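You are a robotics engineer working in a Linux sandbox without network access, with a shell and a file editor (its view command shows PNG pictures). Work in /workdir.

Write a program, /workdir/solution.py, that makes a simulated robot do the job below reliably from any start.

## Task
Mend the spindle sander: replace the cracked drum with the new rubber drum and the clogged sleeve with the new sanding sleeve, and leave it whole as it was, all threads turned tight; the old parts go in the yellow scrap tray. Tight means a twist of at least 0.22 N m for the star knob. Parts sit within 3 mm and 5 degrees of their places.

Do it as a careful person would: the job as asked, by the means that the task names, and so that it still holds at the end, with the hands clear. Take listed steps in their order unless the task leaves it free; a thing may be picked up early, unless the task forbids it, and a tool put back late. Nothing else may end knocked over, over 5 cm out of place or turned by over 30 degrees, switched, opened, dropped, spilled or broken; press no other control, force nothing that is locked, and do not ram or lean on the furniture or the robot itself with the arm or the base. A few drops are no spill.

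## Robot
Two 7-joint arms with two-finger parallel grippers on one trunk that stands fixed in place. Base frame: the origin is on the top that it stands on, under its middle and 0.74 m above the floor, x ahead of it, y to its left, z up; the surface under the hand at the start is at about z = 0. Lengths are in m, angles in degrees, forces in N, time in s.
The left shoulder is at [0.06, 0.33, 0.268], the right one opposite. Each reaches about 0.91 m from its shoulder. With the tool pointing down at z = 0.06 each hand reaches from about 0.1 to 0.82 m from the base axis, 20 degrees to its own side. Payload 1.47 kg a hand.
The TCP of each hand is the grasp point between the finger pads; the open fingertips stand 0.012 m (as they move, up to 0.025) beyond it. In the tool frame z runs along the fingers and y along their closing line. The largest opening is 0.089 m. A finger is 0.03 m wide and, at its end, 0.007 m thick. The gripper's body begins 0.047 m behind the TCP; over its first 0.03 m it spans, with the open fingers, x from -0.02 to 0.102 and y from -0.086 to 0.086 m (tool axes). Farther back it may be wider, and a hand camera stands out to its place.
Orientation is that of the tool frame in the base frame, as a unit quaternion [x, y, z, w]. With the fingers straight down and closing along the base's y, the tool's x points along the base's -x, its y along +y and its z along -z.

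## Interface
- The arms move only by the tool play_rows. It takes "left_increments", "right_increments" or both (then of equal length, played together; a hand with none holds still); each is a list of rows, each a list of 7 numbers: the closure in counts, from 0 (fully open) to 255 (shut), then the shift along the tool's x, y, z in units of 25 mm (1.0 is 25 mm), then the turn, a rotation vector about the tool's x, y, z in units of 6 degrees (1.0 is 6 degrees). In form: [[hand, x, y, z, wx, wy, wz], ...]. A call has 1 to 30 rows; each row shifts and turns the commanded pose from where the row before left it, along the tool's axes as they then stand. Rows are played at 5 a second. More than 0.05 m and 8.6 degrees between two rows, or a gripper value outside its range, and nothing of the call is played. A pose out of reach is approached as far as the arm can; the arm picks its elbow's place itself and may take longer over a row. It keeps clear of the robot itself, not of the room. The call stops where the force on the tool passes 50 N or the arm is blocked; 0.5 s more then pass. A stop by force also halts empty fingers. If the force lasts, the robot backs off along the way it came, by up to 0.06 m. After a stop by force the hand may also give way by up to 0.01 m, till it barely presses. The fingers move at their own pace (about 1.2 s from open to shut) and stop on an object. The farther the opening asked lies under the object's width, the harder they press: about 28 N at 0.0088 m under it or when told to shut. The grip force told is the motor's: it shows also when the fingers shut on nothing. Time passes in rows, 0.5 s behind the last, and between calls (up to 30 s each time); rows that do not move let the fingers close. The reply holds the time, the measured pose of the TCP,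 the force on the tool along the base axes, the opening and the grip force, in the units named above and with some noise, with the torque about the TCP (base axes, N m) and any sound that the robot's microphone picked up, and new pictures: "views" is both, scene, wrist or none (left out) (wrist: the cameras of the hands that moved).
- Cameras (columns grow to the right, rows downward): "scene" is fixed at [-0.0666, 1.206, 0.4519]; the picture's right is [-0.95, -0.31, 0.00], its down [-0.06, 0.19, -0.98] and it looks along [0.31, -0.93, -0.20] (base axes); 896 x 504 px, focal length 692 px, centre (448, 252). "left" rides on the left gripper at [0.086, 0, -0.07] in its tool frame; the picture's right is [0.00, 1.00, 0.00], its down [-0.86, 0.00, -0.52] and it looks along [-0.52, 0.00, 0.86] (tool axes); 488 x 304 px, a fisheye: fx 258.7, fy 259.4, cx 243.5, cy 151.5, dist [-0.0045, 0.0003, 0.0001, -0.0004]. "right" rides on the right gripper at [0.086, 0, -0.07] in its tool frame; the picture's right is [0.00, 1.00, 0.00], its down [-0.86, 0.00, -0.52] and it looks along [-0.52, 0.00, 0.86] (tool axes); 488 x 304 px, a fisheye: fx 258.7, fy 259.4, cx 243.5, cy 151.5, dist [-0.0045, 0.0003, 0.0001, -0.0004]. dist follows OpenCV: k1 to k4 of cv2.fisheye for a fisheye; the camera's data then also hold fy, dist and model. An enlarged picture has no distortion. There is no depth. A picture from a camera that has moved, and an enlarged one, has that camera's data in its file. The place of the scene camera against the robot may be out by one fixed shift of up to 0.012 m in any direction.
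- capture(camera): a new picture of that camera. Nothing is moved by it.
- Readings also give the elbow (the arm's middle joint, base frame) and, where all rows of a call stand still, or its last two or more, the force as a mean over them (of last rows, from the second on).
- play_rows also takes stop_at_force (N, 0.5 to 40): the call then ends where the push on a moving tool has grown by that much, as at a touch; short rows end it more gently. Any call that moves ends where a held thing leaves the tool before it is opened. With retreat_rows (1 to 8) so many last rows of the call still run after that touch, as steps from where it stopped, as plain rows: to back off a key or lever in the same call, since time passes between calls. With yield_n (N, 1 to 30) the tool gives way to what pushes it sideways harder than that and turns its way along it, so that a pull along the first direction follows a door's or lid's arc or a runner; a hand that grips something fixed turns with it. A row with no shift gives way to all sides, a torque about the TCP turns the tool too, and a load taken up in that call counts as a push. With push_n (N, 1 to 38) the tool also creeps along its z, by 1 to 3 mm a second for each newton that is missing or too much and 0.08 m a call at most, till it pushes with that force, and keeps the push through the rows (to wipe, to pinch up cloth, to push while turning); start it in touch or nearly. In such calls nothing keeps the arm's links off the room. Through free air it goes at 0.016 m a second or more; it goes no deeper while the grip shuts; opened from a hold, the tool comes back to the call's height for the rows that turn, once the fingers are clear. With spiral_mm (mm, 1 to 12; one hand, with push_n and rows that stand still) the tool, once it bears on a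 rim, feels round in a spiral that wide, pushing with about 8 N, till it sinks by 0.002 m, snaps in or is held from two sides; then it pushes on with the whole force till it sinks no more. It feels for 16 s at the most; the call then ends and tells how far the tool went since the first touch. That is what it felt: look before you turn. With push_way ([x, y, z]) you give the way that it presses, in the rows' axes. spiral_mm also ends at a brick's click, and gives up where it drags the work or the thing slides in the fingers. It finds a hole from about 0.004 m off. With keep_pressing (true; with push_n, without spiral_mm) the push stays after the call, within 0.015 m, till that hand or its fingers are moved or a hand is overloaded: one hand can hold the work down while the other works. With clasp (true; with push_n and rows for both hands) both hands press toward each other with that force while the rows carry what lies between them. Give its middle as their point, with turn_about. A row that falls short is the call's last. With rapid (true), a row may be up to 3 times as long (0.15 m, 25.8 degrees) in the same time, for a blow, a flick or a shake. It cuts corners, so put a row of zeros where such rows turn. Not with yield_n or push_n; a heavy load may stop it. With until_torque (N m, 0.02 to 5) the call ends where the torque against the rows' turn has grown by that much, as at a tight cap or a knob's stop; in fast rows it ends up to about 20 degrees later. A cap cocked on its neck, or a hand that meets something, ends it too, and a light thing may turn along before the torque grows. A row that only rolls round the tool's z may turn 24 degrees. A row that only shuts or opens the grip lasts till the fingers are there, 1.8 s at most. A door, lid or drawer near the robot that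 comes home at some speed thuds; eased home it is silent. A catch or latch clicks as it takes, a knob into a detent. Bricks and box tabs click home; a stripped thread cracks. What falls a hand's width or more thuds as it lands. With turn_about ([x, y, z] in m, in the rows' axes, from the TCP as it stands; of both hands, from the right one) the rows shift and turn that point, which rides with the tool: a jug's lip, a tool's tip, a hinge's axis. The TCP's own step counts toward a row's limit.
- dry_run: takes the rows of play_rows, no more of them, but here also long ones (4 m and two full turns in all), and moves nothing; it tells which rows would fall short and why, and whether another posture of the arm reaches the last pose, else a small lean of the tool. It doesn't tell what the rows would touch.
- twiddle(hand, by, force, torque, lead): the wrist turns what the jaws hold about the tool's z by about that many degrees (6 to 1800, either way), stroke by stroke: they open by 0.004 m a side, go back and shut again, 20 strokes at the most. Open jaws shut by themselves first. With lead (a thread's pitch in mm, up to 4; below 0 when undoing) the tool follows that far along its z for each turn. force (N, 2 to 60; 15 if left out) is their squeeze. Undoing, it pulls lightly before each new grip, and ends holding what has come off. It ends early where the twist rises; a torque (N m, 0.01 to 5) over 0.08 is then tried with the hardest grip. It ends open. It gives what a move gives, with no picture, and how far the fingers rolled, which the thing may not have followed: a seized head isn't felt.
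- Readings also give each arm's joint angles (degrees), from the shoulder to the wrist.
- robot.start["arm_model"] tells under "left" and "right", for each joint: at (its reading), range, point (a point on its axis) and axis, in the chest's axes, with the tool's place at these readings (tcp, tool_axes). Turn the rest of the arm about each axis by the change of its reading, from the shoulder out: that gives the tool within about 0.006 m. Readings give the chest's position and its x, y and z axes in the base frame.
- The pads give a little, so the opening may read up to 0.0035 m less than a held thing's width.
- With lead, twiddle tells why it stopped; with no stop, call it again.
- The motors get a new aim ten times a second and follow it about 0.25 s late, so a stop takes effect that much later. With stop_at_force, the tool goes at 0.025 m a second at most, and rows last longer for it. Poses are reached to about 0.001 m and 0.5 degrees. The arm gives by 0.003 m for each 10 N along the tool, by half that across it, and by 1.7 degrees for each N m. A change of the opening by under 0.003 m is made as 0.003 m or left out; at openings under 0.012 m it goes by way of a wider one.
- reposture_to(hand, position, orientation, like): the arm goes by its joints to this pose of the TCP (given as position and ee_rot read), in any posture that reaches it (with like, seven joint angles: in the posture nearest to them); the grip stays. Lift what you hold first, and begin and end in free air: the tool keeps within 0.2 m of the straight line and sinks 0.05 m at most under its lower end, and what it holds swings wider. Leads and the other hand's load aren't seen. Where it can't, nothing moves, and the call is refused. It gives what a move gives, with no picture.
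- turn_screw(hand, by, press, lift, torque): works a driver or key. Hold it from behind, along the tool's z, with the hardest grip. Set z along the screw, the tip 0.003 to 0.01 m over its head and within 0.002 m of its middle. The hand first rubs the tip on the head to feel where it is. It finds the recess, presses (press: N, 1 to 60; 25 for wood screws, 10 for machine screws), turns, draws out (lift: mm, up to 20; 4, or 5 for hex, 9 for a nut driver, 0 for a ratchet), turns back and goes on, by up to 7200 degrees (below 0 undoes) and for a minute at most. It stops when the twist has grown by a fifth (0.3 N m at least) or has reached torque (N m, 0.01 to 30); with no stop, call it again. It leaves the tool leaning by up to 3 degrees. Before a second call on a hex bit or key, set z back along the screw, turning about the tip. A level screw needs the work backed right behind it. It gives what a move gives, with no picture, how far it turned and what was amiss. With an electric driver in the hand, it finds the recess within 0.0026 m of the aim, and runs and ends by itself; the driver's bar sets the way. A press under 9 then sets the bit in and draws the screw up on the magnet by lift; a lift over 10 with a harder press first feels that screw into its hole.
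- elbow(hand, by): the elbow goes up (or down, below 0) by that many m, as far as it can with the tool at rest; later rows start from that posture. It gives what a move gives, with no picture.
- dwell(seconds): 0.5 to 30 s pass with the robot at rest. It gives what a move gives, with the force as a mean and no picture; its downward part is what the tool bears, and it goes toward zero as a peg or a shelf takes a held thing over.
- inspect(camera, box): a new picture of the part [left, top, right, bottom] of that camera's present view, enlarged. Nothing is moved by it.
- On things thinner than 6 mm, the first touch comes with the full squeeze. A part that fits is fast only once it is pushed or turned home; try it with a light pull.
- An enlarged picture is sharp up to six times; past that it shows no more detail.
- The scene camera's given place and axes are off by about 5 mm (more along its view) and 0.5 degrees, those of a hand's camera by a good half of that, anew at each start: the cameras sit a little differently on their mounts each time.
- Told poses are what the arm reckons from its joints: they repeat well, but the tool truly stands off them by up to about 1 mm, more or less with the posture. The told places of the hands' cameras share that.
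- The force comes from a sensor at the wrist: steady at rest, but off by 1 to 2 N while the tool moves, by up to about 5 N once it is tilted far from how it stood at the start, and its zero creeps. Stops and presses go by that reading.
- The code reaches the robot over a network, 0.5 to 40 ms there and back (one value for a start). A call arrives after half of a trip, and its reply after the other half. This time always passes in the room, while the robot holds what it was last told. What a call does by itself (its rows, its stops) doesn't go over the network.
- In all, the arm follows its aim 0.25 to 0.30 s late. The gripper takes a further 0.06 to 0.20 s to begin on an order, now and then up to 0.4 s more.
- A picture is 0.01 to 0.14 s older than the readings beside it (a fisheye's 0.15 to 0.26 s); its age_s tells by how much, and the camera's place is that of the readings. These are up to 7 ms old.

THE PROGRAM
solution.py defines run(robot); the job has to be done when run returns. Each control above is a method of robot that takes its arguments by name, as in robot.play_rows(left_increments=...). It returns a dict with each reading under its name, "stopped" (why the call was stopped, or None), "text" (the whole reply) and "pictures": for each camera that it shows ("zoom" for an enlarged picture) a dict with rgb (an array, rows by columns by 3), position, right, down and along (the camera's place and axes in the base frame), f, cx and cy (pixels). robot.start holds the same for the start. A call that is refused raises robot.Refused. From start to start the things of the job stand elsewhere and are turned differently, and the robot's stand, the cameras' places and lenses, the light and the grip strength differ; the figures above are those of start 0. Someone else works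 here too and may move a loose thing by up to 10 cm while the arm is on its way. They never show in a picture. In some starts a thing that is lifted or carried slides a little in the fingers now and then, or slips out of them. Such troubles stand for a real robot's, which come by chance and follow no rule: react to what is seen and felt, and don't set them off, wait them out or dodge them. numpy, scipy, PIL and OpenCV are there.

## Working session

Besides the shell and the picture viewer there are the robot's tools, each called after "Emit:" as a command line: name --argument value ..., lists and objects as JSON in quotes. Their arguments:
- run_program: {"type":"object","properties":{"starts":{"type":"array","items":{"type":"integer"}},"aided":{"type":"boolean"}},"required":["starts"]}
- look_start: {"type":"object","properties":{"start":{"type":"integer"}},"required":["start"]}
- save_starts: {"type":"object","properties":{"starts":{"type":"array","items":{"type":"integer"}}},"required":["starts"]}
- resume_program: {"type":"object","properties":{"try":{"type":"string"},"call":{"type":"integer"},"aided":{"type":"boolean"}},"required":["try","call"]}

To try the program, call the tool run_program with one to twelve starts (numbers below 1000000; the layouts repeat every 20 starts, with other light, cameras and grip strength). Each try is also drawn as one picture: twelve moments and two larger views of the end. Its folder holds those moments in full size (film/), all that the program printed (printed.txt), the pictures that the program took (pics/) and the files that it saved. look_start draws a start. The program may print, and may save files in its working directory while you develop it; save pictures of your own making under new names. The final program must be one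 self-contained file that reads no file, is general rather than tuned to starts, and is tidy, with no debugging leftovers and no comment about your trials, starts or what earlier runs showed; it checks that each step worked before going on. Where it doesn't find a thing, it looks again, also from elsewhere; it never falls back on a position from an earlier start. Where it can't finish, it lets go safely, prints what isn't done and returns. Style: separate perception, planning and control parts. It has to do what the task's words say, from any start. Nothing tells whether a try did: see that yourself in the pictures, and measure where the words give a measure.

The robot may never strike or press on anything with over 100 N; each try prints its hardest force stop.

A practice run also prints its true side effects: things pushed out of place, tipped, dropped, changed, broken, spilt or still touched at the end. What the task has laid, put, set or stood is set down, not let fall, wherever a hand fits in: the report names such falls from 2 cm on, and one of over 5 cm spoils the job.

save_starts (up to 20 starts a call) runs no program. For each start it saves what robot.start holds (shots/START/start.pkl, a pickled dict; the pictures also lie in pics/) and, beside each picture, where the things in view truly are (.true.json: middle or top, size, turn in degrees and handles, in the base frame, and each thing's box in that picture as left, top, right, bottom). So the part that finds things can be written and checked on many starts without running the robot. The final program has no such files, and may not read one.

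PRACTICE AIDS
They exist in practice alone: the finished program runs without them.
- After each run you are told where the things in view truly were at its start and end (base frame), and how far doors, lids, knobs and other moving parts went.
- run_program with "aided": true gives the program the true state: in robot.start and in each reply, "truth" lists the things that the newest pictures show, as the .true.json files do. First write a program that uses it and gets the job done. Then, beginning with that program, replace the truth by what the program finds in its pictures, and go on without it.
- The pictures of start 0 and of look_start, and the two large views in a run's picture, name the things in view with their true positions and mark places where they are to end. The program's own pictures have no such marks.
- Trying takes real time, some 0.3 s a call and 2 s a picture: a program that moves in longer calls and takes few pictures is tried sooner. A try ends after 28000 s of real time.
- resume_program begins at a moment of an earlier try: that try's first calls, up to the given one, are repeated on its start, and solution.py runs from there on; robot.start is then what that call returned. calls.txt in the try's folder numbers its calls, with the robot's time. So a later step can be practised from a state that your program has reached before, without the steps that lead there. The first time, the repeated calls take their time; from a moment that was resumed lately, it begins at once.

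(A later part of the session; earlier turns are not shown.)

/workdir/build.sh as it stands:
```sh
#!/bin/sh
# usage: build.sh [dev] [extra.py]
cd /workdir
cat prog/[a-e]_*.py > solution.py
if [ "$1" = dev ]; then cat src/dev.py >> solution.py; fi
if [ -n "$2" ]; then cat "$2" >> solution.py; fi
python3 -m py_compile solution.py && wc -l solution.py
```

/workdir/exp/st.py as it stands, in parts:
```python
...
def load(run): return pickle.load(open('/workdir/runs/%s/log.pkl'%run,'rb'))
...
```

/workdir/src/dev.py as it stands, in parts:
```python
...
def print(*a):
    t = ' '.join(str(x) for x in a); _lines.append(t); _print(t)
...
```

```bash
cd /workdir && python3 - <<'E'
import glob,json,os,numpy as np
for r in ('045_start203','045_start209','045_start205'):
    fs=sorted(glob.glob('runs/%s/pics/*.json'%r))
    print(r)
    out=[]
    for f in fs:
        d=json.load(open(f))
        if 'position' in d: out.append((os.path.basename(f)[:-5],np.round(d['position'],2).tolist()))
    print(' '.join('%s%s'%(a,str(b).replace(' ','')) for a,b in out if b[1]<0.25)[900:3000])
E
```

```text
045_start203
t[0.13,0.11,0.4] 108_zoom[0.13,0.11,0.32] 110_zoom[0.25,0.16,0.32] 113_zoom[0.29,0.05,0.32] 117_zoom[0.26,0.16,0.35] 121_zoom[0.21,0.17,0.31] 207_zoom[0.32,0.06,0.23] 214_zoom[0.32,0.06,0.26] 218_zoom[0.24,0.16,0.33] 221_zoom[0.24,0.16,0.29] 229_zoom[0.13,0.08,0.22] 235_zoom[0.13,0.08,0.26] 240_zoom[0.24,0.16,0.33] 243_zoom[0.25,0.16,0.29] 251_zoom[0.33,-0.12,0.19] 252_right[0.33,-0.12,0.19] 258_zoom[0.32,-0.12,0.19] 262_zoom[0.24,0.16,0.33] 266_zoom[0.25,0.16,0.29] 276_right[0.24,0.16,0.39] 277_zoom[0.24,0.16,0.39] 279_zoom[0.24,0.16,0.39] 280_zoom[0.24,0.16,0.39] 281_zoom[0.24,0.16,0.39] 285_right[0.24,0.16,0.32] 286_zoom[0.24,0.16,0.32] 287_zoom[0.24,0.16,0.32] 291_right[0.29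,0.04,0.32] 292_zoom[0.29,0.04,0.32] 293_zoom[0.29,0.04,0.32] 294_zoom[0.29,0.04,0.32] 295_zoom[0.29,0.04,0.32] 301_right[0.13,0.1,0.32] 302_zoom[0.13,0.1,0.32] 303_zoom[0.13,0.1,0.32] 304_zoom[0.13,0.1,0.32] 305_zoom[0.13,0.1,0.32] 309_zoom[0.25,0.16,0.33] 312_zoom[0.25,0.16,0.29] 320_zoom[0.33,-0.18,0.19] 321_right[0.33,-0.18,0.19] 327_zoom[0.33,-0.18,0.19] 348_zoom[0.26,0.01,0.33] 354_zoom[0.26,0.01,0.29] 369_zoom[0.27,-0.01,0.3] 372_zoom[0.27,-0.01,0.26] 375_zoom[0.27,-0.01,0.24] 381_zoom[0.27,-0.01,0.25] 390_zoom[0.13,0.08,0.26] 393_zoom[0.13,0.08,0.22] 401_zoom[0.25,0.16,0.3] 404_zoom[0.25,0.16,0.28] 409_zoom[0.25,0.16,0.32] 414_zoom[0.32,0.06,0.27] 417_zoom[0.33,0.06,0.23] 424_zoom[0.14,0.04,0.31] 434_zoom[0.25,0.0,0.35] 438_zoom[0.27,0.15,0.35] 441_zoom[0.27,0.15,0.32] 490_zoom[0.25,0.0,0.33] 494_right[0.28,-0.12,0.4] 495_zoom[0.28,-0.12,0.4] 496_zoom[0.28,-0.12,0.4]
045_start209
] 102_zoom[-0.0,0.14,0.22] 103_zoom[-0.0,0.14,0.22] 104_zoom[-0.0,0.14,0.22] 110_left[0.16,0.16,0.22] 111_zoom[0.16,0.16,0.22] 112_zoom[0.16,0.16,0.22] 113_zoom[0.16,0.16,0.22] 114_zoom[0.16,0.16,0.22] 115_zoom[0.16,0.16,0.22] 125_zoom[0.34,0.04,0.4] 126_right[0.34,0.04,0.4] 129_zoom[0.19,0.12,0.4] 130_right[0.19,0.12,0.4] 132_zoom[0.19,0.12,0.32] 134_zoom[0.3,0.16,0.32] 137_zoom[0.34,0.04,0.32] 141_zoom[0.31,0.16,0.35] 145_zoom[0.27,0.17,0.31] 230_zoom[0.34,0.06,0.23] 236_zoom[0.34,0.06,0.26] 241_zoom[0.3,0.16,0.33] 244_zoom[0.3,0.16,0.29] 252_zoom[0.35,0.21,0.22] 258_zoom[0.35,0.21,0.26] 262_zoom[0.3,0.16,0.33] 265_zoom[0.3,0.16,0.29] 273_zoom[0.37,-0.16,0.19] 274_right[0.37,-0.16,0.19] 281_zoom[0.37,-0.16,0.19] 285_zoom[0.3,0.16,0.33] 288_zoom[0.3,0.16,0.29] 299_right[0.3,0.16,0.39] 300_zoom[0.3,0.16,0.39] 301_zoom[0.3,0.16,0.39] 306_right[0.3,0.16,0.32] 307_zoom[0.3,0.16,0.32] 308_zoom[0.3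,0.16,0.32] 312_right[0.34,0.03,0.32] 313_zoom[0.34,0.03,0.32] 319_right[0.18,0.11,0.32] 320_zoom[0.18,0.11,0.32] 324_zoom[0.3,0.16,0.33] 327_zoom[0.3,0.16,0.29] 335_zoom[0.3,-0.09,0.19] 336_right[0.3,-0.09,0.19] 342_zoom[0.3,-0.09,0.19] 352_zoom[0.09,0.04,0.19] 355_zoom[0.09,0.04,0.15] 362_zoom[0.32,0.01,0.32] 364_zoom[0.33,0.0,0.3] 368_zoom[0.33,0.01,0.25] 373_zoom[0.32,0.01,0.27] 388_zoom[0.32,0.01,0.32] 394_zoom[0.32,0.01,0.28] 403_zoom[0.35,0.21,0.26] 407_zoom[0.35,0.21,0.22] 414_zoom[0.3,0.16,0.3] 420_zoom[0.3,0.16,0.32] 424_zoom[0.34,0.06,0.27] 427_zoom[0.34,0.06,0.24] 435_zoom[0.18,0.06,0.31] 444_zoom[0.29,-0.0,0.34] 449_zoom[0.32,0.15,0.35] 452_zoom[0.32,0.15,0.32] 501_zoom[0.25,0.16,0.33] 505_right[0.34,-0.12,0.4] 506_zoom[0.34,-0.12,0.4] 507_zoom[0.34,-0.12,0.4]
045_start205
om[0.34,0.01,0.26] 216_zoom[0.31,0.1,0.33] 219_zoom[0.31,0.1,0.29] 230_right[0.31,0.11,0.39] 231_zoom[0.31,0.11,0.39] 233_zoom[0.31,0.11,0.39] 234_zoom[0.31,0.11,0.39] 235_zoom[0.31,0.11,0.39] 236_zoom[0.31,0.11,0.39] 237_zoom[0.31,0.11,0.39] 241_right[0.31,0.1,0.32] 242_zoom[0.31,0.11,0.32] 243_zoom[0.31,0.11,0.32] 247_right[0.33,-0.03,0.32] 248_zoom[0.33,-0.03,0.32] 250_zoom[0.33,-0.03,0.32] 251_zoom[0.33,-0.03,0.32] 252_zoom[0.33,-0.03,0.32] 257_right[0.18,0.06,0.32] 258_zoom[0.18,0.06,0.32] 263_zoom[0.33,0.09,0.33] 266_zoom[0.33,0.09,0.29] 273_zoom[0.2,0.03,0.22] 280_zoom[0.2,0.03,0.26] 284_zoom[0.31,0.11,0.33] 287_zoom[0.31,0.11,0.29] 295_zoom[0.37,-0.15,0.19] 296_right[0.37,-0.15,0.19] 302_zoom[0.37,-0.14,0.19] 306_zoom[0.31,0.11,0.33] 310_zoom[0.31,0.1,0.29] 317_zoom[0.39,-0.25,0.19] 318_right[0.39,-0.25,0.19] 325_zoom[0.39,-0.25,0.19] 345_zoom[0.32,-0.04,0.33] 349_zoom[0.31,-0.04,0.24] 355_zoom[0.31,-0.04,0.29] 370_zoom[0.33,-0.06,0.3] 376_zoom[0.33,-0.06,0.26] 386_zoom[0.2,0.03,0.26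] 389_zoom[0.2,0.03,0.22] 396_zoom[0.31,0.11,0.3] 402_zoom[0.31,0.1,0.32] 406_zoom[0.34,0.01,0.27] 410_zoom[0.34,0.01,0.23] 417_zoom[0.18,0.01,0.31] 427_zoom[0.29,-0.05,0.34] 431_zoom[0.33,0.09,0.36] 434_zoom[0.33,0.09,0.32] 483_zoom[0.28,-0.06,0.33] 487_right[0.35,-0.18,0.4] 488_zoom[0.35,-0.18,0.4] 489_zoom[0.35,-0.18,0.4]
```

```bash
cd /workdir && sed -n 264,276p runs/045_start203/calls.txt; sed -n 286,299p runs/045_start209/calls.txt;  sed -n 217,230p runs/045_start205/calls.txt; cat > solution.py <<'E'
def run(robot):
    s = robot.start
    print(s['text'][:900])
    print([(t['name'], t.get('centre')) for t in s.get('truth', [])])
E
```

```text
264 386.8 s capture
265 391.0 s inspect
266 391.2 s inspect
267 391.4 s inspect
268 391.6 s inspect
269 391.9 s dry_run
270 393.3 s play_rows
271 397.6 s play_rows
272 397.6 s inspect
273 399.9 s play_rows
274 401.1 s play_rows
275 401.1 s inspect
276 402.4 s play_rows
286 432.2 s play_rows
287 433.4 s play_rows
288 433.4 s inspect
289 434.8 s play_rows
290 438.5 s play_rows
291 440.5 s play_rows
292 444.6 s play_rows
293 444.7 s dry_run
294 448.9 s play_rows
295 449.0 s inspect
296 449.2 s capture
297 450.5 s play_rows
298 453.3 s play_rows
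299 454.9 s play_rows
217 318.0 s inspect
218 318.2 s inspect
219 318.3 s inspect
220 319.3 s play_rows
221 319.3 s dry_run
222 325.9 s play_rows
223 326.8 s play_rows
224 326.8 s capture
225 331.4 s inspect
226 331.6 s dry_run
227 333.0 s play_rows
228 337.7 s play_rows
229 337.8 s inspect
230 340.1 s play_rows
```

```bash
cd /workdir && sed -n 248,265p runs/045_start203/calls.txt | tr '\n' ';'; echo; sed -n 262,285p runs/045_start209/calls.txt | tr '\n' ';'
```

```text
248 364.4 s play_rows;249 364.4 s capture;250 368.3 s inspect;251 368.4 s inspect;252 369.3 s play_rows;253 369.4 s dry_run;254 373.7 s play_rows;255 373.7 s capture;256 377.8 s inspect;257 377.9 s inspect;258 378.1 s inspect;259 378.3 s inspect;260 379.2 s play_rows;261 379.2 s dry_run;262 385.8 s play_rows;263 386.8 s play_rows;264 386.8 s capture;265 391.0 s inspect;
262 387.6 s capture;263 393.7 s inspect;264 393.9 s inspect;265 394.8 s play_rows;266 394.8 s dry_run;267 397.2 s play_rows;268 397.2 s capture;269 401.2 s inspect;270 401.4 s inspect;271 402.4 s play_rows;272 402.4 s dry_run;273 406.8 s play_rows;274 406.8 s capture;275 411.3 s inspect;276 412.3 s play_rows;277 412.3 s dry_run;278 418.9 s play_rows;279 419.7 s play_rows;280 419.7 s capture;281 423.8 s inspect;282 424.1 s dry_run;283 425.5 s play_rows;284 429.9 s play_rows;285 429.9 s inspect;
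```

```bash
cd /workdir && sed -n 228,245p runs/045_start203/calls.txt | tr '\n' ';'; echo; sed -n 246,262p runs/045_start209/calls.txt | tr '\n' ';'
```

```text
228 333.7 s inspect;229 336.0 s play_rows;230 337.2 s play_rows;231 337.2 s inspect;232 338.4 s play_rows;233 342.2 s play_rows;234 344.1 s play_rows;235 346.8 s play_rows;236 348.0 s play_rows;237 350.7 s play_rows;238 352.3 s play_rows;239 352.3 s dry_run;240 354.5 s play_rows;241 354.5 s capture;242 360.6 s inspect;243 360.8 s inspect;244 360.9 s inspect;245 361.1 s inspect;
246 360.9 s dry_run;247 361.7 s play_rows;248 366.3 s play_rows;249 366.3 s inspect;250 368.8 s play_rows;251 370.0 s play_rows;252 370.0 s inspect;253 371.3 s play_rows;254 375.1 s play_rows;255 377.4 s play_rows;256 379.6 s play_rows;257 380.7 s play_rows;258 383.5 s play_rows;259 385.1 s play_rows;260 385.1 s dry_run;261 387.5 s play_rows;262 387.6 s capture;
```

Emit:
resume_program --try "045_start203" --call 235 --aided true

```text
start 203: the program ran to its end; ended at 347 s after 0 calls; force stops 0; side effects: none; picture: runs/046_start203/film.png
truly, at the start (base frame, m): new rubber drum middle [0.374, 0.276, 0.03], turned 75.0 degrees; new sanding sleeve middle [0.191, 0.287, 0.03], turned -52.0 degrees; clamp washer middle [0.215, 0.08, 0.17], turned -90.0 degrees; star knob middle [0.215, 0.08, 0.189], turned -90.0 degrees; clogged sleeve middle [0.215, 0.08, 0.134], turned -90.0 degrees; yellow scrap tray top [0.22, -0.175, 0.004], turned -90.0 degrees; oil can middle [0.58, 0.521, 0.093], turned -70.0 degrees; spindle sander middle [0.22, 0.08, 0.093], turned -90.0 degrees
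truly, at the end (base frame, m): new rubber drum middle [0.374, 0.276, 0.03], turned 75.0 degrees; new sanding sleeve middle [0.191, 0.287, 0.03], turned -52.0 degrees; clamp washer middle [0.153, -0.006, 0.106], turned -56.0 degrees; star knob middle [0.276, -0.009, 0.113], turned -4.0 degrees; cracked drum middle [0.215, 0.08, 0.134], turned -91.0 degrees; clogged sleeve middle [0.244, -0.144, 0.034], turned -151.0 degrees; yellow scrap tray top [0.22, -0.175, 0.004], turned -90.0 degrees; spindle sander middle [0.22, 0.08, 0.093], turned -90.0 degrees; yellow scrap tray middle [0.22, -0.175, 0.018], turned -90.0 degrees; leaflet middle [0.461, -0.233, 0.133], turned -99.0 degrees
time_s: 346.8
left_position: [0.2649, 0.5891, 0.4194]
left_ee_rot: [0.9, 0.436, 0.001, -0.002]
left_contact_force: [0.0, 0.1, -0.4]
left_moment: [-0.01, 0.0, 0.0]
left_opening: 0.0888
left_grasp_force: 0.1
left_joint angles: [-51.3, -25.6, -0.2, 109.9, -0.2, 95.5, 0.1]
left_elbow: [0.0098, 0.268, 0.5551]
right_position: [0.2142, 0.0808, 0.2179]
right_ee_rot: [0.823, 0.569, -0.001, -0.002]
right_contact_force: [0.1, 0.9, 0.0]
right_moment: [-0.14, 0.01, -0.02]
right_opening: 0.0299
right_grasp_force: 0.0
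right_joint angles: [30.2, -6.6, 37.9, 124.4, 5.0, 60.9, -3.9]
right_elbow: [0.0499, -0.298, 0.5641]
right joints allow a turn about the tool's z of: [210.0, -170.0]
chest position: [0.0, -0.0001, 0.2679]
chest axes: [[1.0, 0.0, 0.0], [0.0, 1.0, 0.0], [0.0, 0.0, 1.0]]
stopped in row 12 (right hand): the held thing left the tool; the commanded pose is now the measured one
[('new rubber drum', [0.374, 0.276, 0.03]), ('new sanding sleeve', [0.191, 0.287, 0.03]), ('clamp washer', [0.153, -0.006, 0.106]), ('star knob', [0.276, -0.009, 0.113]), ('clogged sleeve', [0.244, -0.144, 0.034]), ('yellow scrap tray', None), ('spindle sander', [0.22, 0.08, 0.093]), ('yellow scrap tray', [0.22, -0.175, 0.018]), ('leaflet', [0.461, -0.233, 0.133])]
```

Emit:
resume_program --try "045_start203" --call 234 --aided true

```text
start 203: the program ran to its end; ended at 344 s after 0 calls; force stops 0; side effects: ss old drum is still touched; picture: runs/047_start203/film.png
truly, at the start (base frame, m): new rubber drum middle [0.374, 0.276, 0.03], turned 75.0 degrees; new sanding sleeve middle [0.191, 0.287, 0.03], turned -52.0 degrees; clamp washer middle [0.215, 0.08, 0.17], turned -90.0 degrees; star knob middle [0.215, 0.08, 0.189], turned -90.0 degrees; clogged sleeve middle [0.215, 0.08, 0.134], turned -90.0 degrees; yellow scrap tray top [0.22, -0.175, 0.004], turned -90.0 degrees; oil can middle [0.58, 0.521, 0.093], turned -70.0 degrees; spindle sander middle [0.22, 0.08, 0.093], turned -90.0 degrees
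truly, at the end (base frame, m): new rubber drum middle [0.374, 0.276, 0.03], turned 75.0 degrees; new sanding sleeve middle [0.191, 0.287, 0.03], turned -52.0 degrees; clamp washer middle [0.153, -0.006, 0.106], turned -56.0 degrees; star knob middle [0.276, -0.009, 0.113], turned -4.0 degrees; cracked drum middle [0.215, 0.08, 0.134], turned -90.0 degrees; clogged sleeve middle [0.244, -0.144, 0.034], turned -151.0 degrees; yellow scrap tray top [0.22, -0.175, 0.004], turned -90.0 degrees; spindle sander middle [0.22, 0.08, 0.093], turned -90.0 degrees; yellow scrap tray middle [0.22, -0.175, 0.018], turned -90.0 degrees; leaflet middle [0.461, -0.233, 0.133], turned -99.0 degrees
time_s: 344.1
left_position: [0.2649, 0.5891, 0.4194]
left_ee_rot: [0.9, 0.436, 0.001, -0.002]
left_contact_force: [0.1, 0.0, -0.4]
left_mean force: [0.07, 0.07, -0.41]
left_moment: [0.0, 0.01, 0.0]
left_opening: 0.0888
left_grasp_force: 0.0
left_joint angles: [-51.3, -25.6, -0.2, 109.9, -0.2, 95.5, 0.1]
left_elbow: [0.0099, 0.2683, 0.555]
right_position: [0.2141, 0.0805, 0.1618]
right_ee_rot: [0.823, 0.569, -0.003, -0.002]
right_contact_force: [0.3, 0.5, 0.7]
right_mean force: [0.37, 0.56, 0.55]
right_moment: [-0.09, 0.05, 0.0]
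right_opening: 0.0375
right_grasp_force: 27.2
right_joint angles: [30.2, -1.4, 39.0, 129.7, 1.6, 51.5, -1.1]
right_elbow: [0.0729, -0.285, 0.5619]
right joints allow a turn about the tool's z of: [170.0, -170.0]
chest position: [0.0, -0.0001, 0.2679]
chest axes: [[1.0, 0.0, 0.0], [0.0, 1.0, 0.0], [0.0, 0.0, 1.0]]
[('new rubber drum', [0.374, 0.276, 0.03]), ('new sanding sleeve', [0.191, 0.287, 0.03]), ('clamp washer', [0.153, -0.006, 0.106]), ('star knob', [0.276, -0.009, 0.113]), ('clogged sleeve', [0.244, -0.144, 0.034]), ('yellow scrap tray', None), ('spindle sander', [0.22, 0.08, 0.093]), ('yellow scrap tray', [0.22, -0.175, 0.018]), ('leaflet', [0.461, -0.233, 0.133])]
```

```bash
cd /workdir && ./build.sh && cmp solution.py exp/final_a.py && echo same
```

```text
1889 solution.py
same
```

Emit:
run_program --starts '[210,211,212,213,214,215,216,217,218,219]'

```text
start 210: the program ran to its end; ended at 769 s after 543 calls; force stops 0; side effects: none; picture: runs/048_start210/film.png
truly, at the start (base frame, m): new rubber drum middle [0.363, 0.388, 0.03], turned -111.0 degrees; new sanding sleeve middle [0.275, 0.362, 0.03], turned -60.0 degrees; clamp washer middle [0.215, 0.13, 0.17], turned -90.0 degrees; star knob middle [0.215, 0.13, 0.189], turned -90.0 degrees; clogged sleeve middle [0.215, 0.13, 0.134], turned -90.0 degrees; yellow scrap tray top [0.22, -0.125, 0.004], turned -90.0 degrees; spindle sander middle [0.22, 0.13, 0.093], turned -90.0 degrees; oil can middle [0.58, 0.571, 0.093], turned -70.0 degrees; leaflet middle [0.505, -0.103, 0.133], turned -91.0 degrees
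truly, at the end (base frame, m): new rubber drum middle [0.215, 0.13, 0.134], turned -106.0 degrees; new sanding sleeve middle [0.215, 0.13, 0.134], turned -127.0 degrees; clamp washer middle [0.215, 0.13, 0.17], turned -97.0 degrees; star knob middle [0.215, 0.13, 0.189], turned -108.0 degrees; cracked drum middle [0.198, -0.088, 0.034], turned -135.0 degrees; clogged sleeve middle [0.24, -0.154, 0.034], turned -120.0 degrees; yellow scrap tray top [0.22, -0.125, 0.004], turned -90.0 degrees; yellow scrap tray middle [0.22, -0.125, 0.018], turned -90.0 degrees; leaflet middle [0.505, -0.103, 0.133], turned -91.0 degrees; spindle sander middle [0.22, 0.13, 0.093], turned -90.0 degrees
Done: find the sander, the tray and the new parts
Done: take off the star knob
Done: take off the clamp washer
Done: put the clogged sleeve in the tray
Done: put the cracked drum in the tray
Trying again: the new rubber drum is not where it was expected
Done: fit the new rubber drum
Done: fit the new sanding sleeve
Done: refit the clamp washer
Done: screw the star knob on tight
Done: see that both old parts are in the tray

start 211: the program ran to its end; ended at 619 s after 379 calls; force stops 0; side effects: none; picture: runs/048_start211/film.png
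truly, at the start (base frame, m): new rubber drum middle [0.409, 0.237, 0.03], turned 74.0 degrees; new sanding sleeve middle [0.318, 0.188, 0.03], turned -17.0 degrees; clamp washer middle [0.265, -0.02, 0.17], turned -90.0 degrees; star knob middle [0.265, -0.02, 0.189], turned -90.0 degrees; clogged sleeve middle [0.265, -0.02, 0.134], turned -90.0 degrees; yellow scrap tray top [0.27, -0.275, 0.004], turned -90.0 degrees; spindle sander middle [0.27, -0.02, 0.093], turned -90.0 degrees; leaflet middle [0.535, -0.293, 0.133], turned -82.0 degrees
truly, at the end (base frame, m): new rubber drum middle [0.265, -0.02, 0.134], turned 29.0 degrees; new sanding sleeve middle [0.265, -0.021, 0.134], turned -45.0 degrees; clamp washer middle [0.265, -0.02, 0.17], turned -88.0 degrees; star knob middle [0.265, -0.02, 0.189], turned 91.0 degrees; cracked drum middle [0.306, -0.324, 0.034], turned -146.0 degrees; clogged sleeve middle [0.29, -0.246, 0.034], turned -126.0 degrees; yellow scrap tray top [0.27, -0.275, 0.004], turned -90.0 degrees; yellow scrap tray middle [0.27, -0.275, 0.018], turned -90.0 degrees; leaflet middle [0.535, -0.293, 0.133], turned -82.0 degrees; spindle sander middle [0.27, -0.02, 0.093], turned -90.0 degrees
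Done: find the sander, the tray and the new parts
Done: take off the star knob
Done: take off the clamp washer
Done: put the clogged sleeve in the tray
Done: put the cracked drum in the tray
Done: fit the new rubber drum
Done: fit the new sanding sleeve
Done: refit the clamp washer
Done: screw the star knob on tight
Done: see that both old parts are in the tray

start 212: the program ran to its end; ended at 664 s after 415 calls; force stops 0; side effects: none; picture: runs/048_start212/film.png
truly, at the start (base frame, m): new rubber drum middle [0.166, 0.243, 0.03], turned -37.0 degrees; new sanding sleeve middle [0.276, 0.211, 0.03], turned -132.0 degrees; clamp washer middle [0.265, 0.03, 0.17], turned -90.0 degrees; star knob middle [0.265, 0.03, 0.189], turned -90.0 degrees; clogged sleeve middle [0.265, 0.03, 0.134], turned -90.0 degrees; yellow scrap tray top [0.27, -0.225, 0.004], turned -90.0 degrees; spindle sander middle [0.27, 0.03, 0.093], turned -90.0 degrees; leaflet middle [0.568, -0.195, 0.133], turned -93.0 degrees
truly, at the end (base frame, m): new rubber drum middle [0.265, 0.03, 0.134], turned -70.0 degrees; new sanding sleeve middle [0.265, 0.03, 0.134], turned -172.0 degrees; clamp washer middle [0.265, 0.031, 0.17], turned -86.0 degrees; star knob middle [0.265, 0.03, 0.189], turned 98.0 degrees; cracked drum middle [0.304, -0.276, 0.034], turned -143.0 degrees; clogged sleeve middle [0.291, -0.197, 0.034], turned -121.0 degrees; yellow scrap tray top [0.27, -0.225, 0.004], turned -90.0 degrees; yellow scrap tray middle [0.27, -0.225, 0.018], turned -90.0 degrees; spindle sander middle [0.27, 0.03, 0.093], turned -90.0 degrees; leaflet middle [0.568, -0.195, 0.133], turned -93.0 degrees
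Done: find the sander, the tray and the new parts
Done: take off the star knob
Done: take off the clamp washer
Done: put the clogged sleeve in the tray
Done: put the cracked drum in the tray
Done: fit the new rubber drum
Trying again: the new sanding sleeve is not where it was expected
Done: fit the new sanding sleeve
Done: refit the clamp washer
Done: screw the star knob on tight
Done: see that both old parts are in the tray

start 213: the program ran to its end; ended at 616 s after 383 calls; force stops 0; side effects: none; picture: runs/048_start213/film.png
truly, at the start (base frame, m): new rubber drum middle [0.163, 0.256, 0.03], turned 164.0 degrees; new sanding sleeve middle [0.384, 0.287, 0.03], turned -140.0 degrees; clamp washer middle [0.215, -0.02, 0.17], turned -90.0 degrees; star knob middle [0.215, -0.02, 0.189], turned -90.0 degrees; clogged sleeve middle [0.215, -0.02, 0.134], turned -90.0 degrees; yellow scrap tray top [0.22, -0.275, 0.004], turned -90.0 degrees; leaflet middle [0.501, -0.226, 0.133], turned -89.0 degrees
truly, at the end (base frame, m): new rubber drum middle [0.215, -0.02, 0.134], turned 130.0 degrees; new sanding sleeve middle [0.216, -0.021, 0.134], turned 160.0 degrees; clamp washer middle [0.215, -0.02, 0.17], turned -89.0 degrees; star knob middle [0.215, -0.02, 0.189], turned 101.0 degrees; cracked drum middle [0.255, -0.328, 0.034], turned -153.0 degrees; clogged sleeve middle [0.252, -0.234, 0.034], turned -129.0 degrees; yellow scrap tray top [0.22, -0.275, 0.004], turned -90.0 degrees; yellow scrap tray middle [0.22, -0.275, 0.018], turned -90.0 degrees; leaflet middle [0.501, -0.226, 0.133], turned -89.0 degrees; spindle sander middle [0.22, -0.02, 0.093], turned -90.0 degrees
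Done: find the sander, the tray and the new parts
Done: take off the star knob
Done: take off the clamp washer
Done: put the clogged sleeve in the tray
Done: put the cracked drum in the tray
Done: fit the new rubber drum
Done: fit the new sanding sleeve
Done: refit the clamp washer
Done: screw the star knob on tight
Done: see that both old parts are in the tray

start 214: the program ran to its end; ended at 624 s after 382 calls; force stops 0; side effects: none; picture: runs/048_start214/film.png
truly, at the start (base frame, m): new rubber drum middle [0.199, 0.302, 0.03], turned 83.0 degrees; new sanding sleeve middle [0.3, 0.279, 0.03], turned -62.0 degrees; clamp washer middle [0.165, 0.08, 0.17], turned -90.0 degrees; star knob middle [0.165, 0.08, 0.189], turned -90.0 degrees; clogged sleeve middle [0.165, 0.08, 0.134], turned -90.0 degrees; yellow scrap tray top [0.17, -0.175, 0.004], turned -90.0 degrees; leaflet middle [0.449, -0.121, 0.133], turned -82.0 degrees; yellow scrap tray middle [0.17, -0.175, 0.018], turned -90.0 degrees; oil can middle [0.53, 0.52, 0.093], turned -70.0 degrees
truly, at the end (base frame, m): new rubber drum middle [0.165, 0.08, 0.134], turned -20.0 degrees; new sanding sleeve middle [0.165, 0.08, 0.134], turned -116.0 degrees; clamp washer middle [0.165, 0.08, 0.17], turned -90.0 degrees; star knob middle [0.165, 0.08, 0.189], turned 116.0 degrees; cracked drum middle [0.14, -0.126, 0.034], turned -158.0 degrees; clogged sleeve middle [0.204, -0.128, 0.034], turned -141.0 degrees; yellow scrap tray top [0.17, -0.174, 0.004], turned -90.0 degrees; yellow scrap tray middle [0.17, -0.174, 0.018], turned -90.0 degrees; leaflet middle [0.449, -0.121, 0.133], turned -82.0 degrees; spindle sander middle [0.17, 0.08, 0.093], turned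 -90.0 degrees
Done: find the sander, the tray and the new parts
Done: take off the star knob
Done: take off the clamp washer
Done: put the clogged sleeve in the tray
Done: put the cracked drum in the tray
Done: fit the new rubber drum
Done: fit the new sanding sleeve
Done: refit the clamp washer
Done: screw the star knob on tight
Done: see that both old parts are in the tray

start 215: the program ran to its end; ended at 609 s after 381 calls; force stops 0; side effects: none; picture: runs/048_start215/film.png
truly, at the start (base frame, m): new rubber drum middle [0.414, 0.19, 0.03], turned -108.0 degrees; new sanding sleeve middle [0.329, 0.228, 0.03], turned -12.0 degrees; clamp washer middle [0.265, -0.07, 0.17], turned -90.0 degrees; star knob middle [0.265, -0.07, 0.189], turned -90.0 degrees; clogged sleeve middle [0.265, -0.07, 0.134], turned -90.0 degrees; yellow scrap tray top [0.27, -0.325, 0.004], turned -90.0 degrees; spindle sander middle [0.27, -0.07, 0.093], turned -90.0 degrees
truly, at the end (base frame, m): new rubber drum middle [0.265, -0.07, 0.134], turned -149.0 degrees; new sanding sleeve middle [0.265, -0.07, 0.134], turned -53.0 degrees; clamp washer middle [0.265, -0.07, 0.17], turned -92.0 degrees; star knob middle [0.265, -0.07, 0.189], turned 88.0 degrees; cracked drum middle [0.303, -0.379, 0.034], turned -153.0 degrees; clogged sleeve middle [0.291, -0.299, 0.034], turned -133.0 degrees; yellow scrap tray top [0.27, -0.325, 0.004], turned -90.0 degrees; yellow scrap tray middle [0.27, -0.325, 0.018], turned -90.0 degrees; spindle sander middle [0.27, -0.07, 0.093], turned -90.0 degrees; leaflet middle [0.583, -0.209, 0.133], turned -79.0 degrees
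Done: find the sander, the tray and the new parts
Done: take off the star knob
Done: take off the clamp washer
Done: put the clogged sleeve in the tray
Done: put the cracked drum in the tray
Done: fit the new rubber drum
Done: fit the new sanding sleeve
Done: refit the clamp washer
Done: screw the star knob on tight
Done: see that both old parts are in the tray

start 216: the program ran to its end; ended at 613 s after 380 calls; force stops 0; side effects: none; picture: runs/048_start216/film.png
truly, at the start (base frame, m): new rubber drum middle [0.383, 0.266, 0.03], turned -147.0 degrees; new sanding sleeve middle [0.286, 0.301, 0.03], turned -19.0 degrees; clamp washer middle [0.215, 0.08, 0.17], turned -90.0 degrees; star knob middle [0.215, 0.08, 0.189], turned -90.0 degrees; clogged sleeve middle [0.215, 0.08, 0.134], turned -90.0 degrees; yellow scrap tray top [0.22, -0.175, 0.004], turned -90.0 degrees; spindle sander middle [0.22, 0.08, 0.093], turned -90.0 degrees; leaflet middle [0.479, -0.154, 0.133], turned -96.0 degrees; yellow scrap tray middle [0.22, -0.175, 0.018], turned -90.0 degrees
truly, at the end (base frame, m): new rubber drum middle [0.215, 0.08, 0.134], turned 168.0 degrees; new sanding sleeve middle [0.216, 0.08, 0.134], turned -71.0 degrees; clamp washer middle [0.215, 0.08, 0.17], turned -75.0 degrees; star knob middle [0.215, 0.08, 0.189], turned 109.0 degrees; cracked drum middle [0.255, -0.221, 0.034], turned -130.0 degrees; clogged sleeve middle [0.24, -0.141, 0.034], turned -143.0 degrees; yellow scrap tray top [0.22, -0.175, 0.004], turned -90.0 degrees; yellow scrap tray middle [0.22, -0.175, 0.018], turned -90.0 degrees; leaflet middle [0.479, -0.154, 0.133], turned -96.0 degrees; spindle sander middle [0.22, 0.08, 0.093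], turned -90.0 degrees
Done: find the sander, the tray and the new parts
Done: take off the star knob
Done: take off the clamp washer
Done: put the clogged sleeve in the tray
Done: put the cracked drum in the tray
Done: fit the new rubber drum
Done: fit the new sanding sleeve
Done: refit the clamp washer
Done: screw the star knob on tight
Done: see that both old parts are in the tray

start 217: the program ran to its end; ended at 609 s after 384 calls; force stops 0; side effects: none; picture: runs/048_start217/film.png
truly, at the start (base frame, m): new rubber drum middle [0.166, 0.236, 0.03], turned 98.0 degrees; new sanding sleeve middle [0.304, 0.265, 0.03], turned -27.0 degrees; clamp washer middle [0.215, 0.03, 0.17], turned -90.0 degrees; star knob middle [0.215, 0.03, 0.189], turned -90.0 degrees; clogged sleeve middle [0.215, 0.03, 0.134], turned -90.0 degrees; yellow scrap tray top [0.22, -0.225, 0.004], turned -90.0 degrees; leaflet middle [0.453, -0.298, 0.133], turned -89.0 degrees; spindle sander middle [0.22, 0.03, 0.093], turned -90.0 degrees
truly, at the end (base frame, m): new rubber drum middle [0.215, 0.03, 0.134], turned 33.0 degrees; new sanding sleeve middle [0.215, 0.03, 0.134], turned -75.0 degrees; clamp washer middle [0.215, 0.03, 0.17], turned -89.0 degrees; star knob middle [0.215, 0.03, 0.189], turned 107.0 degrees; cracked drum middle [0.251, -0.253, 0.034], turned -104.0 degrees; clogged sleeve middle [0.249, -0.188, 0.034], turned -120.0 degrees; yellow scrap tray top [0.22, -0.225, 0.004], turned -90.0 degrees; yellow scrap tray middle [0.22, -0.225, 0.018], turned -90.0 degrees; leaflet middle [0.453, -0.298, 0.133], turned -89.0 degrees; spindle sander middle [0.22, 0.03, 0.093], turned -90.0 degrees
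Done: find the sander, the tray and the new parts
Done: take off the star knob
Done: take off the clamp washer
Done: put the clogged sleeve in the tray
Done: put the cracked drum in the tray
Done: fit the new rubber drum
Done: fit the new sanding sleeve
Done: refit the clamp washer
Done: screw the star knob on tight
Done: see that both old parts are in the tray

start 218: the program ran to its end; ended at 609 s after 381 calls; force stops 0; side effects: none; picture: runs/048_start218/film.png
truly, at the start (base frame, m): new rubber drum middle [0.107, 0.194, 0.03], turned -139.0 degrees; new sanding sleeve middle [0.261, 0.093, 0.03], turned 64.0 degrees; clamp washer middle [0.265, -0.07, 0.17], turned -90.0 degrees; star knob middle [0.265, -0.07, 0.189], turned -90.0 degrees; clogged sleeve middle [0.265, -0.07, 0.134], turned -90.0 degrees; yellow scrap tray top [0.27, -0.325, 0.004], turned -90.0 degrees; spindle sander middle [0.27, -0.07, 0.093], turned -90.0 degrees; yellow scrap tray middle [0.27, -0.325, 0.018], turned -90.0 degrees; leaflet middle [0.589, -0.337, 0.133], turned -91.0 degrees
truly, at the end (base frame, m): new rubber drum middle [0.265, -0.07, 0.134], turned -129.0 degrees; new sanding sleeve middle [0.265, -0.07, 0.134], turned -83.0 degrees; clamp washer middle [0.265, -0.07, 0.17], turned -91.0 degrees; star knob middle [0.265, -0.07, 0.189], turned 89.0 degrees; cracked drum middle [0.305, -0.374, 0.034], turned -152.0 degrees; clogged sleeve middle [0.293, -0.294, 0.034], turned -133.0 degrees; yellow scrap tray top [0.27, -0.325, 0.004], turned -90.0 degrees; yellow scrap tray middle [0.27, -0.325, 0.018], turned -90.0 degrees; spindle sander middle [0.27, -0.07, 0.093], turned -90.0 degrees; leaflet middle [0.589, -0.337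, 0.133], turned -91.0 degrees
Done: find the sander, the tray and the new parts
Done: take off the star knob
Done: take off the clamp washer
Done: put the clogged sleeve in the tray
Done: put the cracked drum in the tray
Done: fit the new rubber drum
Done: fit the new sanding sleeve
Done: refit the clamp washer
Done: screw the star knob on tight
Done: see that both old parts are in the tray

start 219: the program ran to its end; ended at 717 s after 466 calls; force stops 0; side effects: none; picture: runs/048_start219/film.png
truly, at the start (base frame, m): new rubber drum middle [0.213, 0.219, 0.03], turned 0.0 degrees; new sanding sleeve middle [0.271, 0.307, 0.03], turned -46.0 degrees; clamp washer middle [0.265, -0.07, 0.17], turned -90.0 degrees; star knob middle [0.265, -0.07, 0.189], turned -90.0 degrees; clogged sleeve middle [0.265, -0.07, 0.134], turned -90.0 degrees; yellow scrap tray top [0.27, -0.325, 0.004], turned -90.0 degrees; spindle sander middle [0.27, -0.07, 0.093], turned -90.0 degrees
truly, at the end (base frame, m): new rubber drum middle [0.265, -0.069, 0.134], turned -25.0 degrees; new sanding sleeve middle [0.265, -0.069, 0.134], turned -106.0 degrees; clamp washer middle [0.265, -0.07, 0.17], turned -56.0 degrees; star knob middle [0.265, -0.07, 0.189], turned 86.0 degrees; cracked drum middle [0.293, -0.379, 0.034], turned -150.0 degrees; clogged sleeve middle [0.3, -0.298, 0.034], turned -134.0 degrees; yellow scrap tray top [0.27, -0.325, 0.004], turned -90.0 degrees; yellow scrap tray middle [0.27, -0.325, 0.018], turned -90.0 degrees; spindle sander middle [0.27, -0.07, 0.093], turned -90.0 degrees; leaflet middle [0.585, -0.268, 0.133], turned -82.0 degrees
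Done: find the sander, the tray and the new parts
Done: take off the star knob
Trying again: the right hand was stopped on its way (stopped in row 5 (right hand): the held thing left the tool; the commanded pose is now the measured one)
Backing out: the clamp washer has left the fingers
Done: take off the clamp washer
Done: put the clogged sleeve in the tray
Done: put the cracked drum in the tray
Done: fit the new rubber drum
Done: fit the new sanding sleeve
Done: refit the clamp washer
Done: screw the star knob on tight
Done: see that both old parts are in the tray
```

```bash
cd /workdir && python3 - <<'E'
from PIL import Image, ImageDraw
import glob
runs=sorted(glob.glob('runs/045_*'))+sorted(glob.glob('runs/048_*'))
W,H=380,300
sheet=Image.new('RGB',(W*5,H*4))
for i,r in enumerate(runs):
    f=sorted(glob.glob(r+'/pics/*_right.png'),key=lambda p:int(p.split('/')[-1].split('_')[0]))[-1]
    im=Image.open(f).convert('RGB'); im=im.resize((int(im.width*1.0),int(im.height*1.0))).crop((10,0,390,300))
    ImageDraw.Draw(im).text((4,286),r[-3:],fill=(0,255,0))
    sheet.paste(im,((i%5)*W,(i//5)*H))
sheet.save('exp/ends_final.png')
E
cmp solution.py runs/048_start219/solution.py && cmp solution.py runs/045_start200/solution.py && echo "same file in both batches"; grep -n "#" solution.py | grep -v "=====\|-----" | cut -c1-150
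```

```text
same file in both batches
17:# The things
25:CAMERA_PLACE = np.array([0.086, 0.0, -0.07])  # in the tool frame
28:WORK_AREA = ((-0.06, 0.70), (-0.62, 0.62))  # the x and y ranges in which things are sought
29:TABLE_Z = 0.100  # the sander's own table
31:RING_RADIUS = 0.042  # the red insert round the spindle
34:KNOB_LOOSE_Z = 0.196  # the height of the knob's centre when it sits on the thread's start
38:Pose = namedtuple("Pose", "centre frame")  # the frame's third column is the part's axis
39:Box = namedtuple("Box", "centre yaw half")  # a level rectangle
71:        self.rises = (0.0, 0.012) if self.reversible else (0.0,)  # how much higher than usual it can be taken
163:# Perception
166:LIKELY = 0.45  # the match from which a place is worth an enlarged picture
167:SURE, CLEAR = 0.55, 0.75  # from which a part counts as seen: where it was expected, and anywhere else
168:FAINT, BOLD = 0.5, 6.0  # strengths of an edge, in units of the picture's grain
181:        self.blur = 0.8 if "dist" in picture else 1.5  # of its sharpest edges, in pixels
662:# Planning
665:Held = namedtuple("Held", "part pose")  # the pose is in the tool frame
668:SPARE = 0.02  # kept under the hand and its load on the way
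669:SWING_Z, SWING_RADII = 0.38, (0.2, 0.55)  # an arm changes its posture at least so high, and so far from its base
670:FOLDED_GAP = 0.205  # the least distance from shoulder to wrist, unless the wrist is flipped
671:ELBOW_ROOM = 0.245  # kept between the tool and the other arm's base
672:BENCH_AHEAD = 0.32  # the hands keep to the bench within this much beyond the spindle
673:MAX_TWIST = 135.0  # of the wrist, either way from its middle
674:MAX_LEAN = 25.0  # of the tool, for work on the spindle
675:RIGHTING_LEANS = (-55.0, 78.0)  # the tool's least and most lean when it stands a fallen part up
677:RIGID_POINTS = np.vstack([  # of the camera, the palm and the wrist, in the tool frame
894:        self.poses = {}  # of the parts that are at rest and whose place is known
895:        self.variety = 0  # how freely stances are picked; it grows so that a failed one isn't just repeated
1119:# Control
1127:        self.sense = 1 if side == "right" else -1  # of its joints' turns about the vertical
1128:        self.mount = np.zeros(6)  # the camera's mount error
1129:        self.spindle = None  # the spindle's place by this arm's own reckoning, once it is calibrated
1131:        self.hitch = None  # why the last rows did not run to their end
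1133:        self.aim = self.stance  # the commanded stance, from which rows go on
1143:        self.flip = np.sign(forearm) * (abs(forearm) > 110)  # which way the wrist is flipped, or zero
1310:# The job
1313:TIGHTEN_TO, TIGHT = 0.55, 0.35  # N m: the twist aimed at and the least that counts, both well over the 0.22 asked for
1314:LEANING_TILTS = (70, 45)  # of a part that has come to rest against something
1315:ATTEMPTS = 20  # for each part's way from one place to the next
1323:        self.hand = self.hands["right"]  # the one at work
1324:        self.parked = None  # the side of the other one, once it is out of the way
1325:        self.last_seen = {}  # where each part was, to begin a search there
1326:        self.ruled_out = []  # places where the part at hand seemed to be, but wasn't, or could not be taken
1327:        self.bar = CLEAR  # the match that a search asks for
```

View /workdir/exp/ends_final.png

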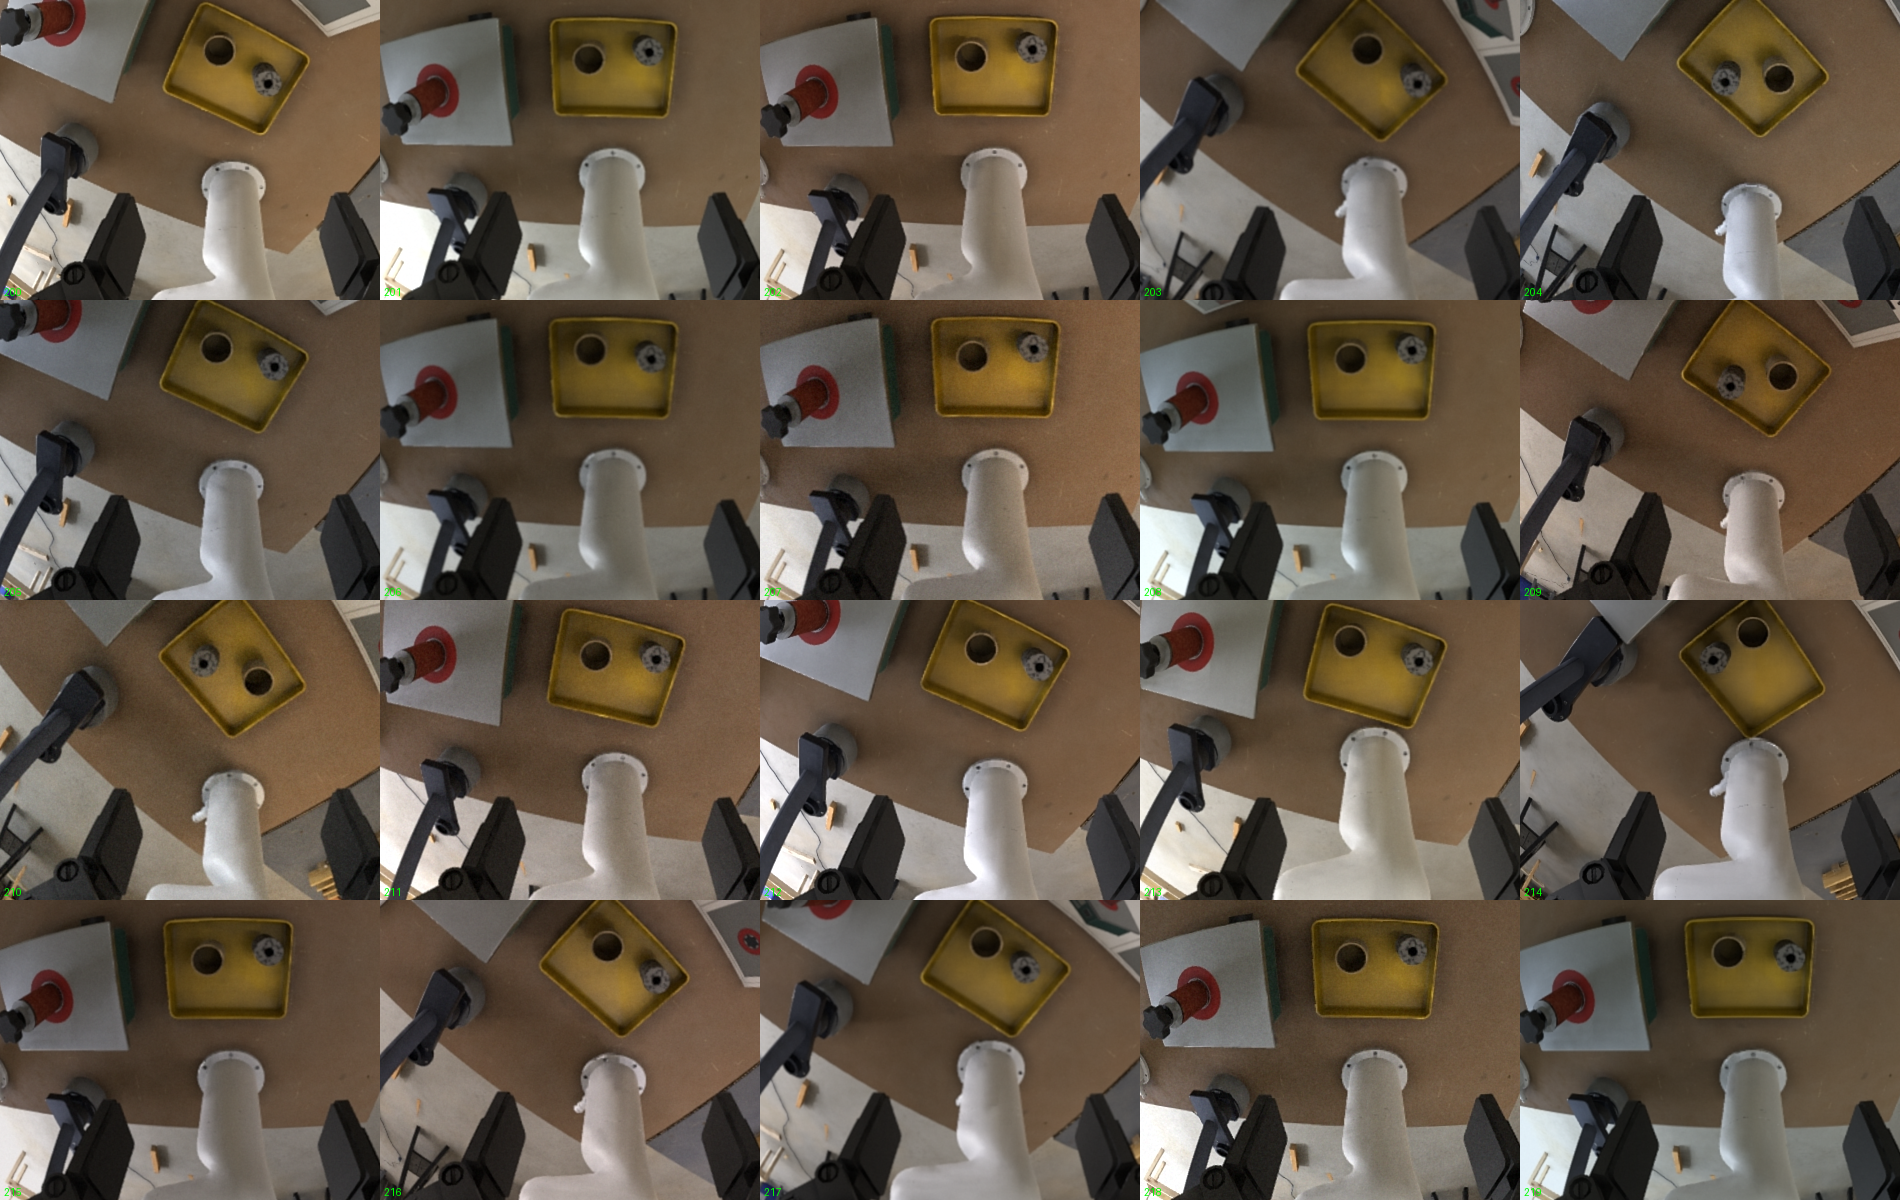

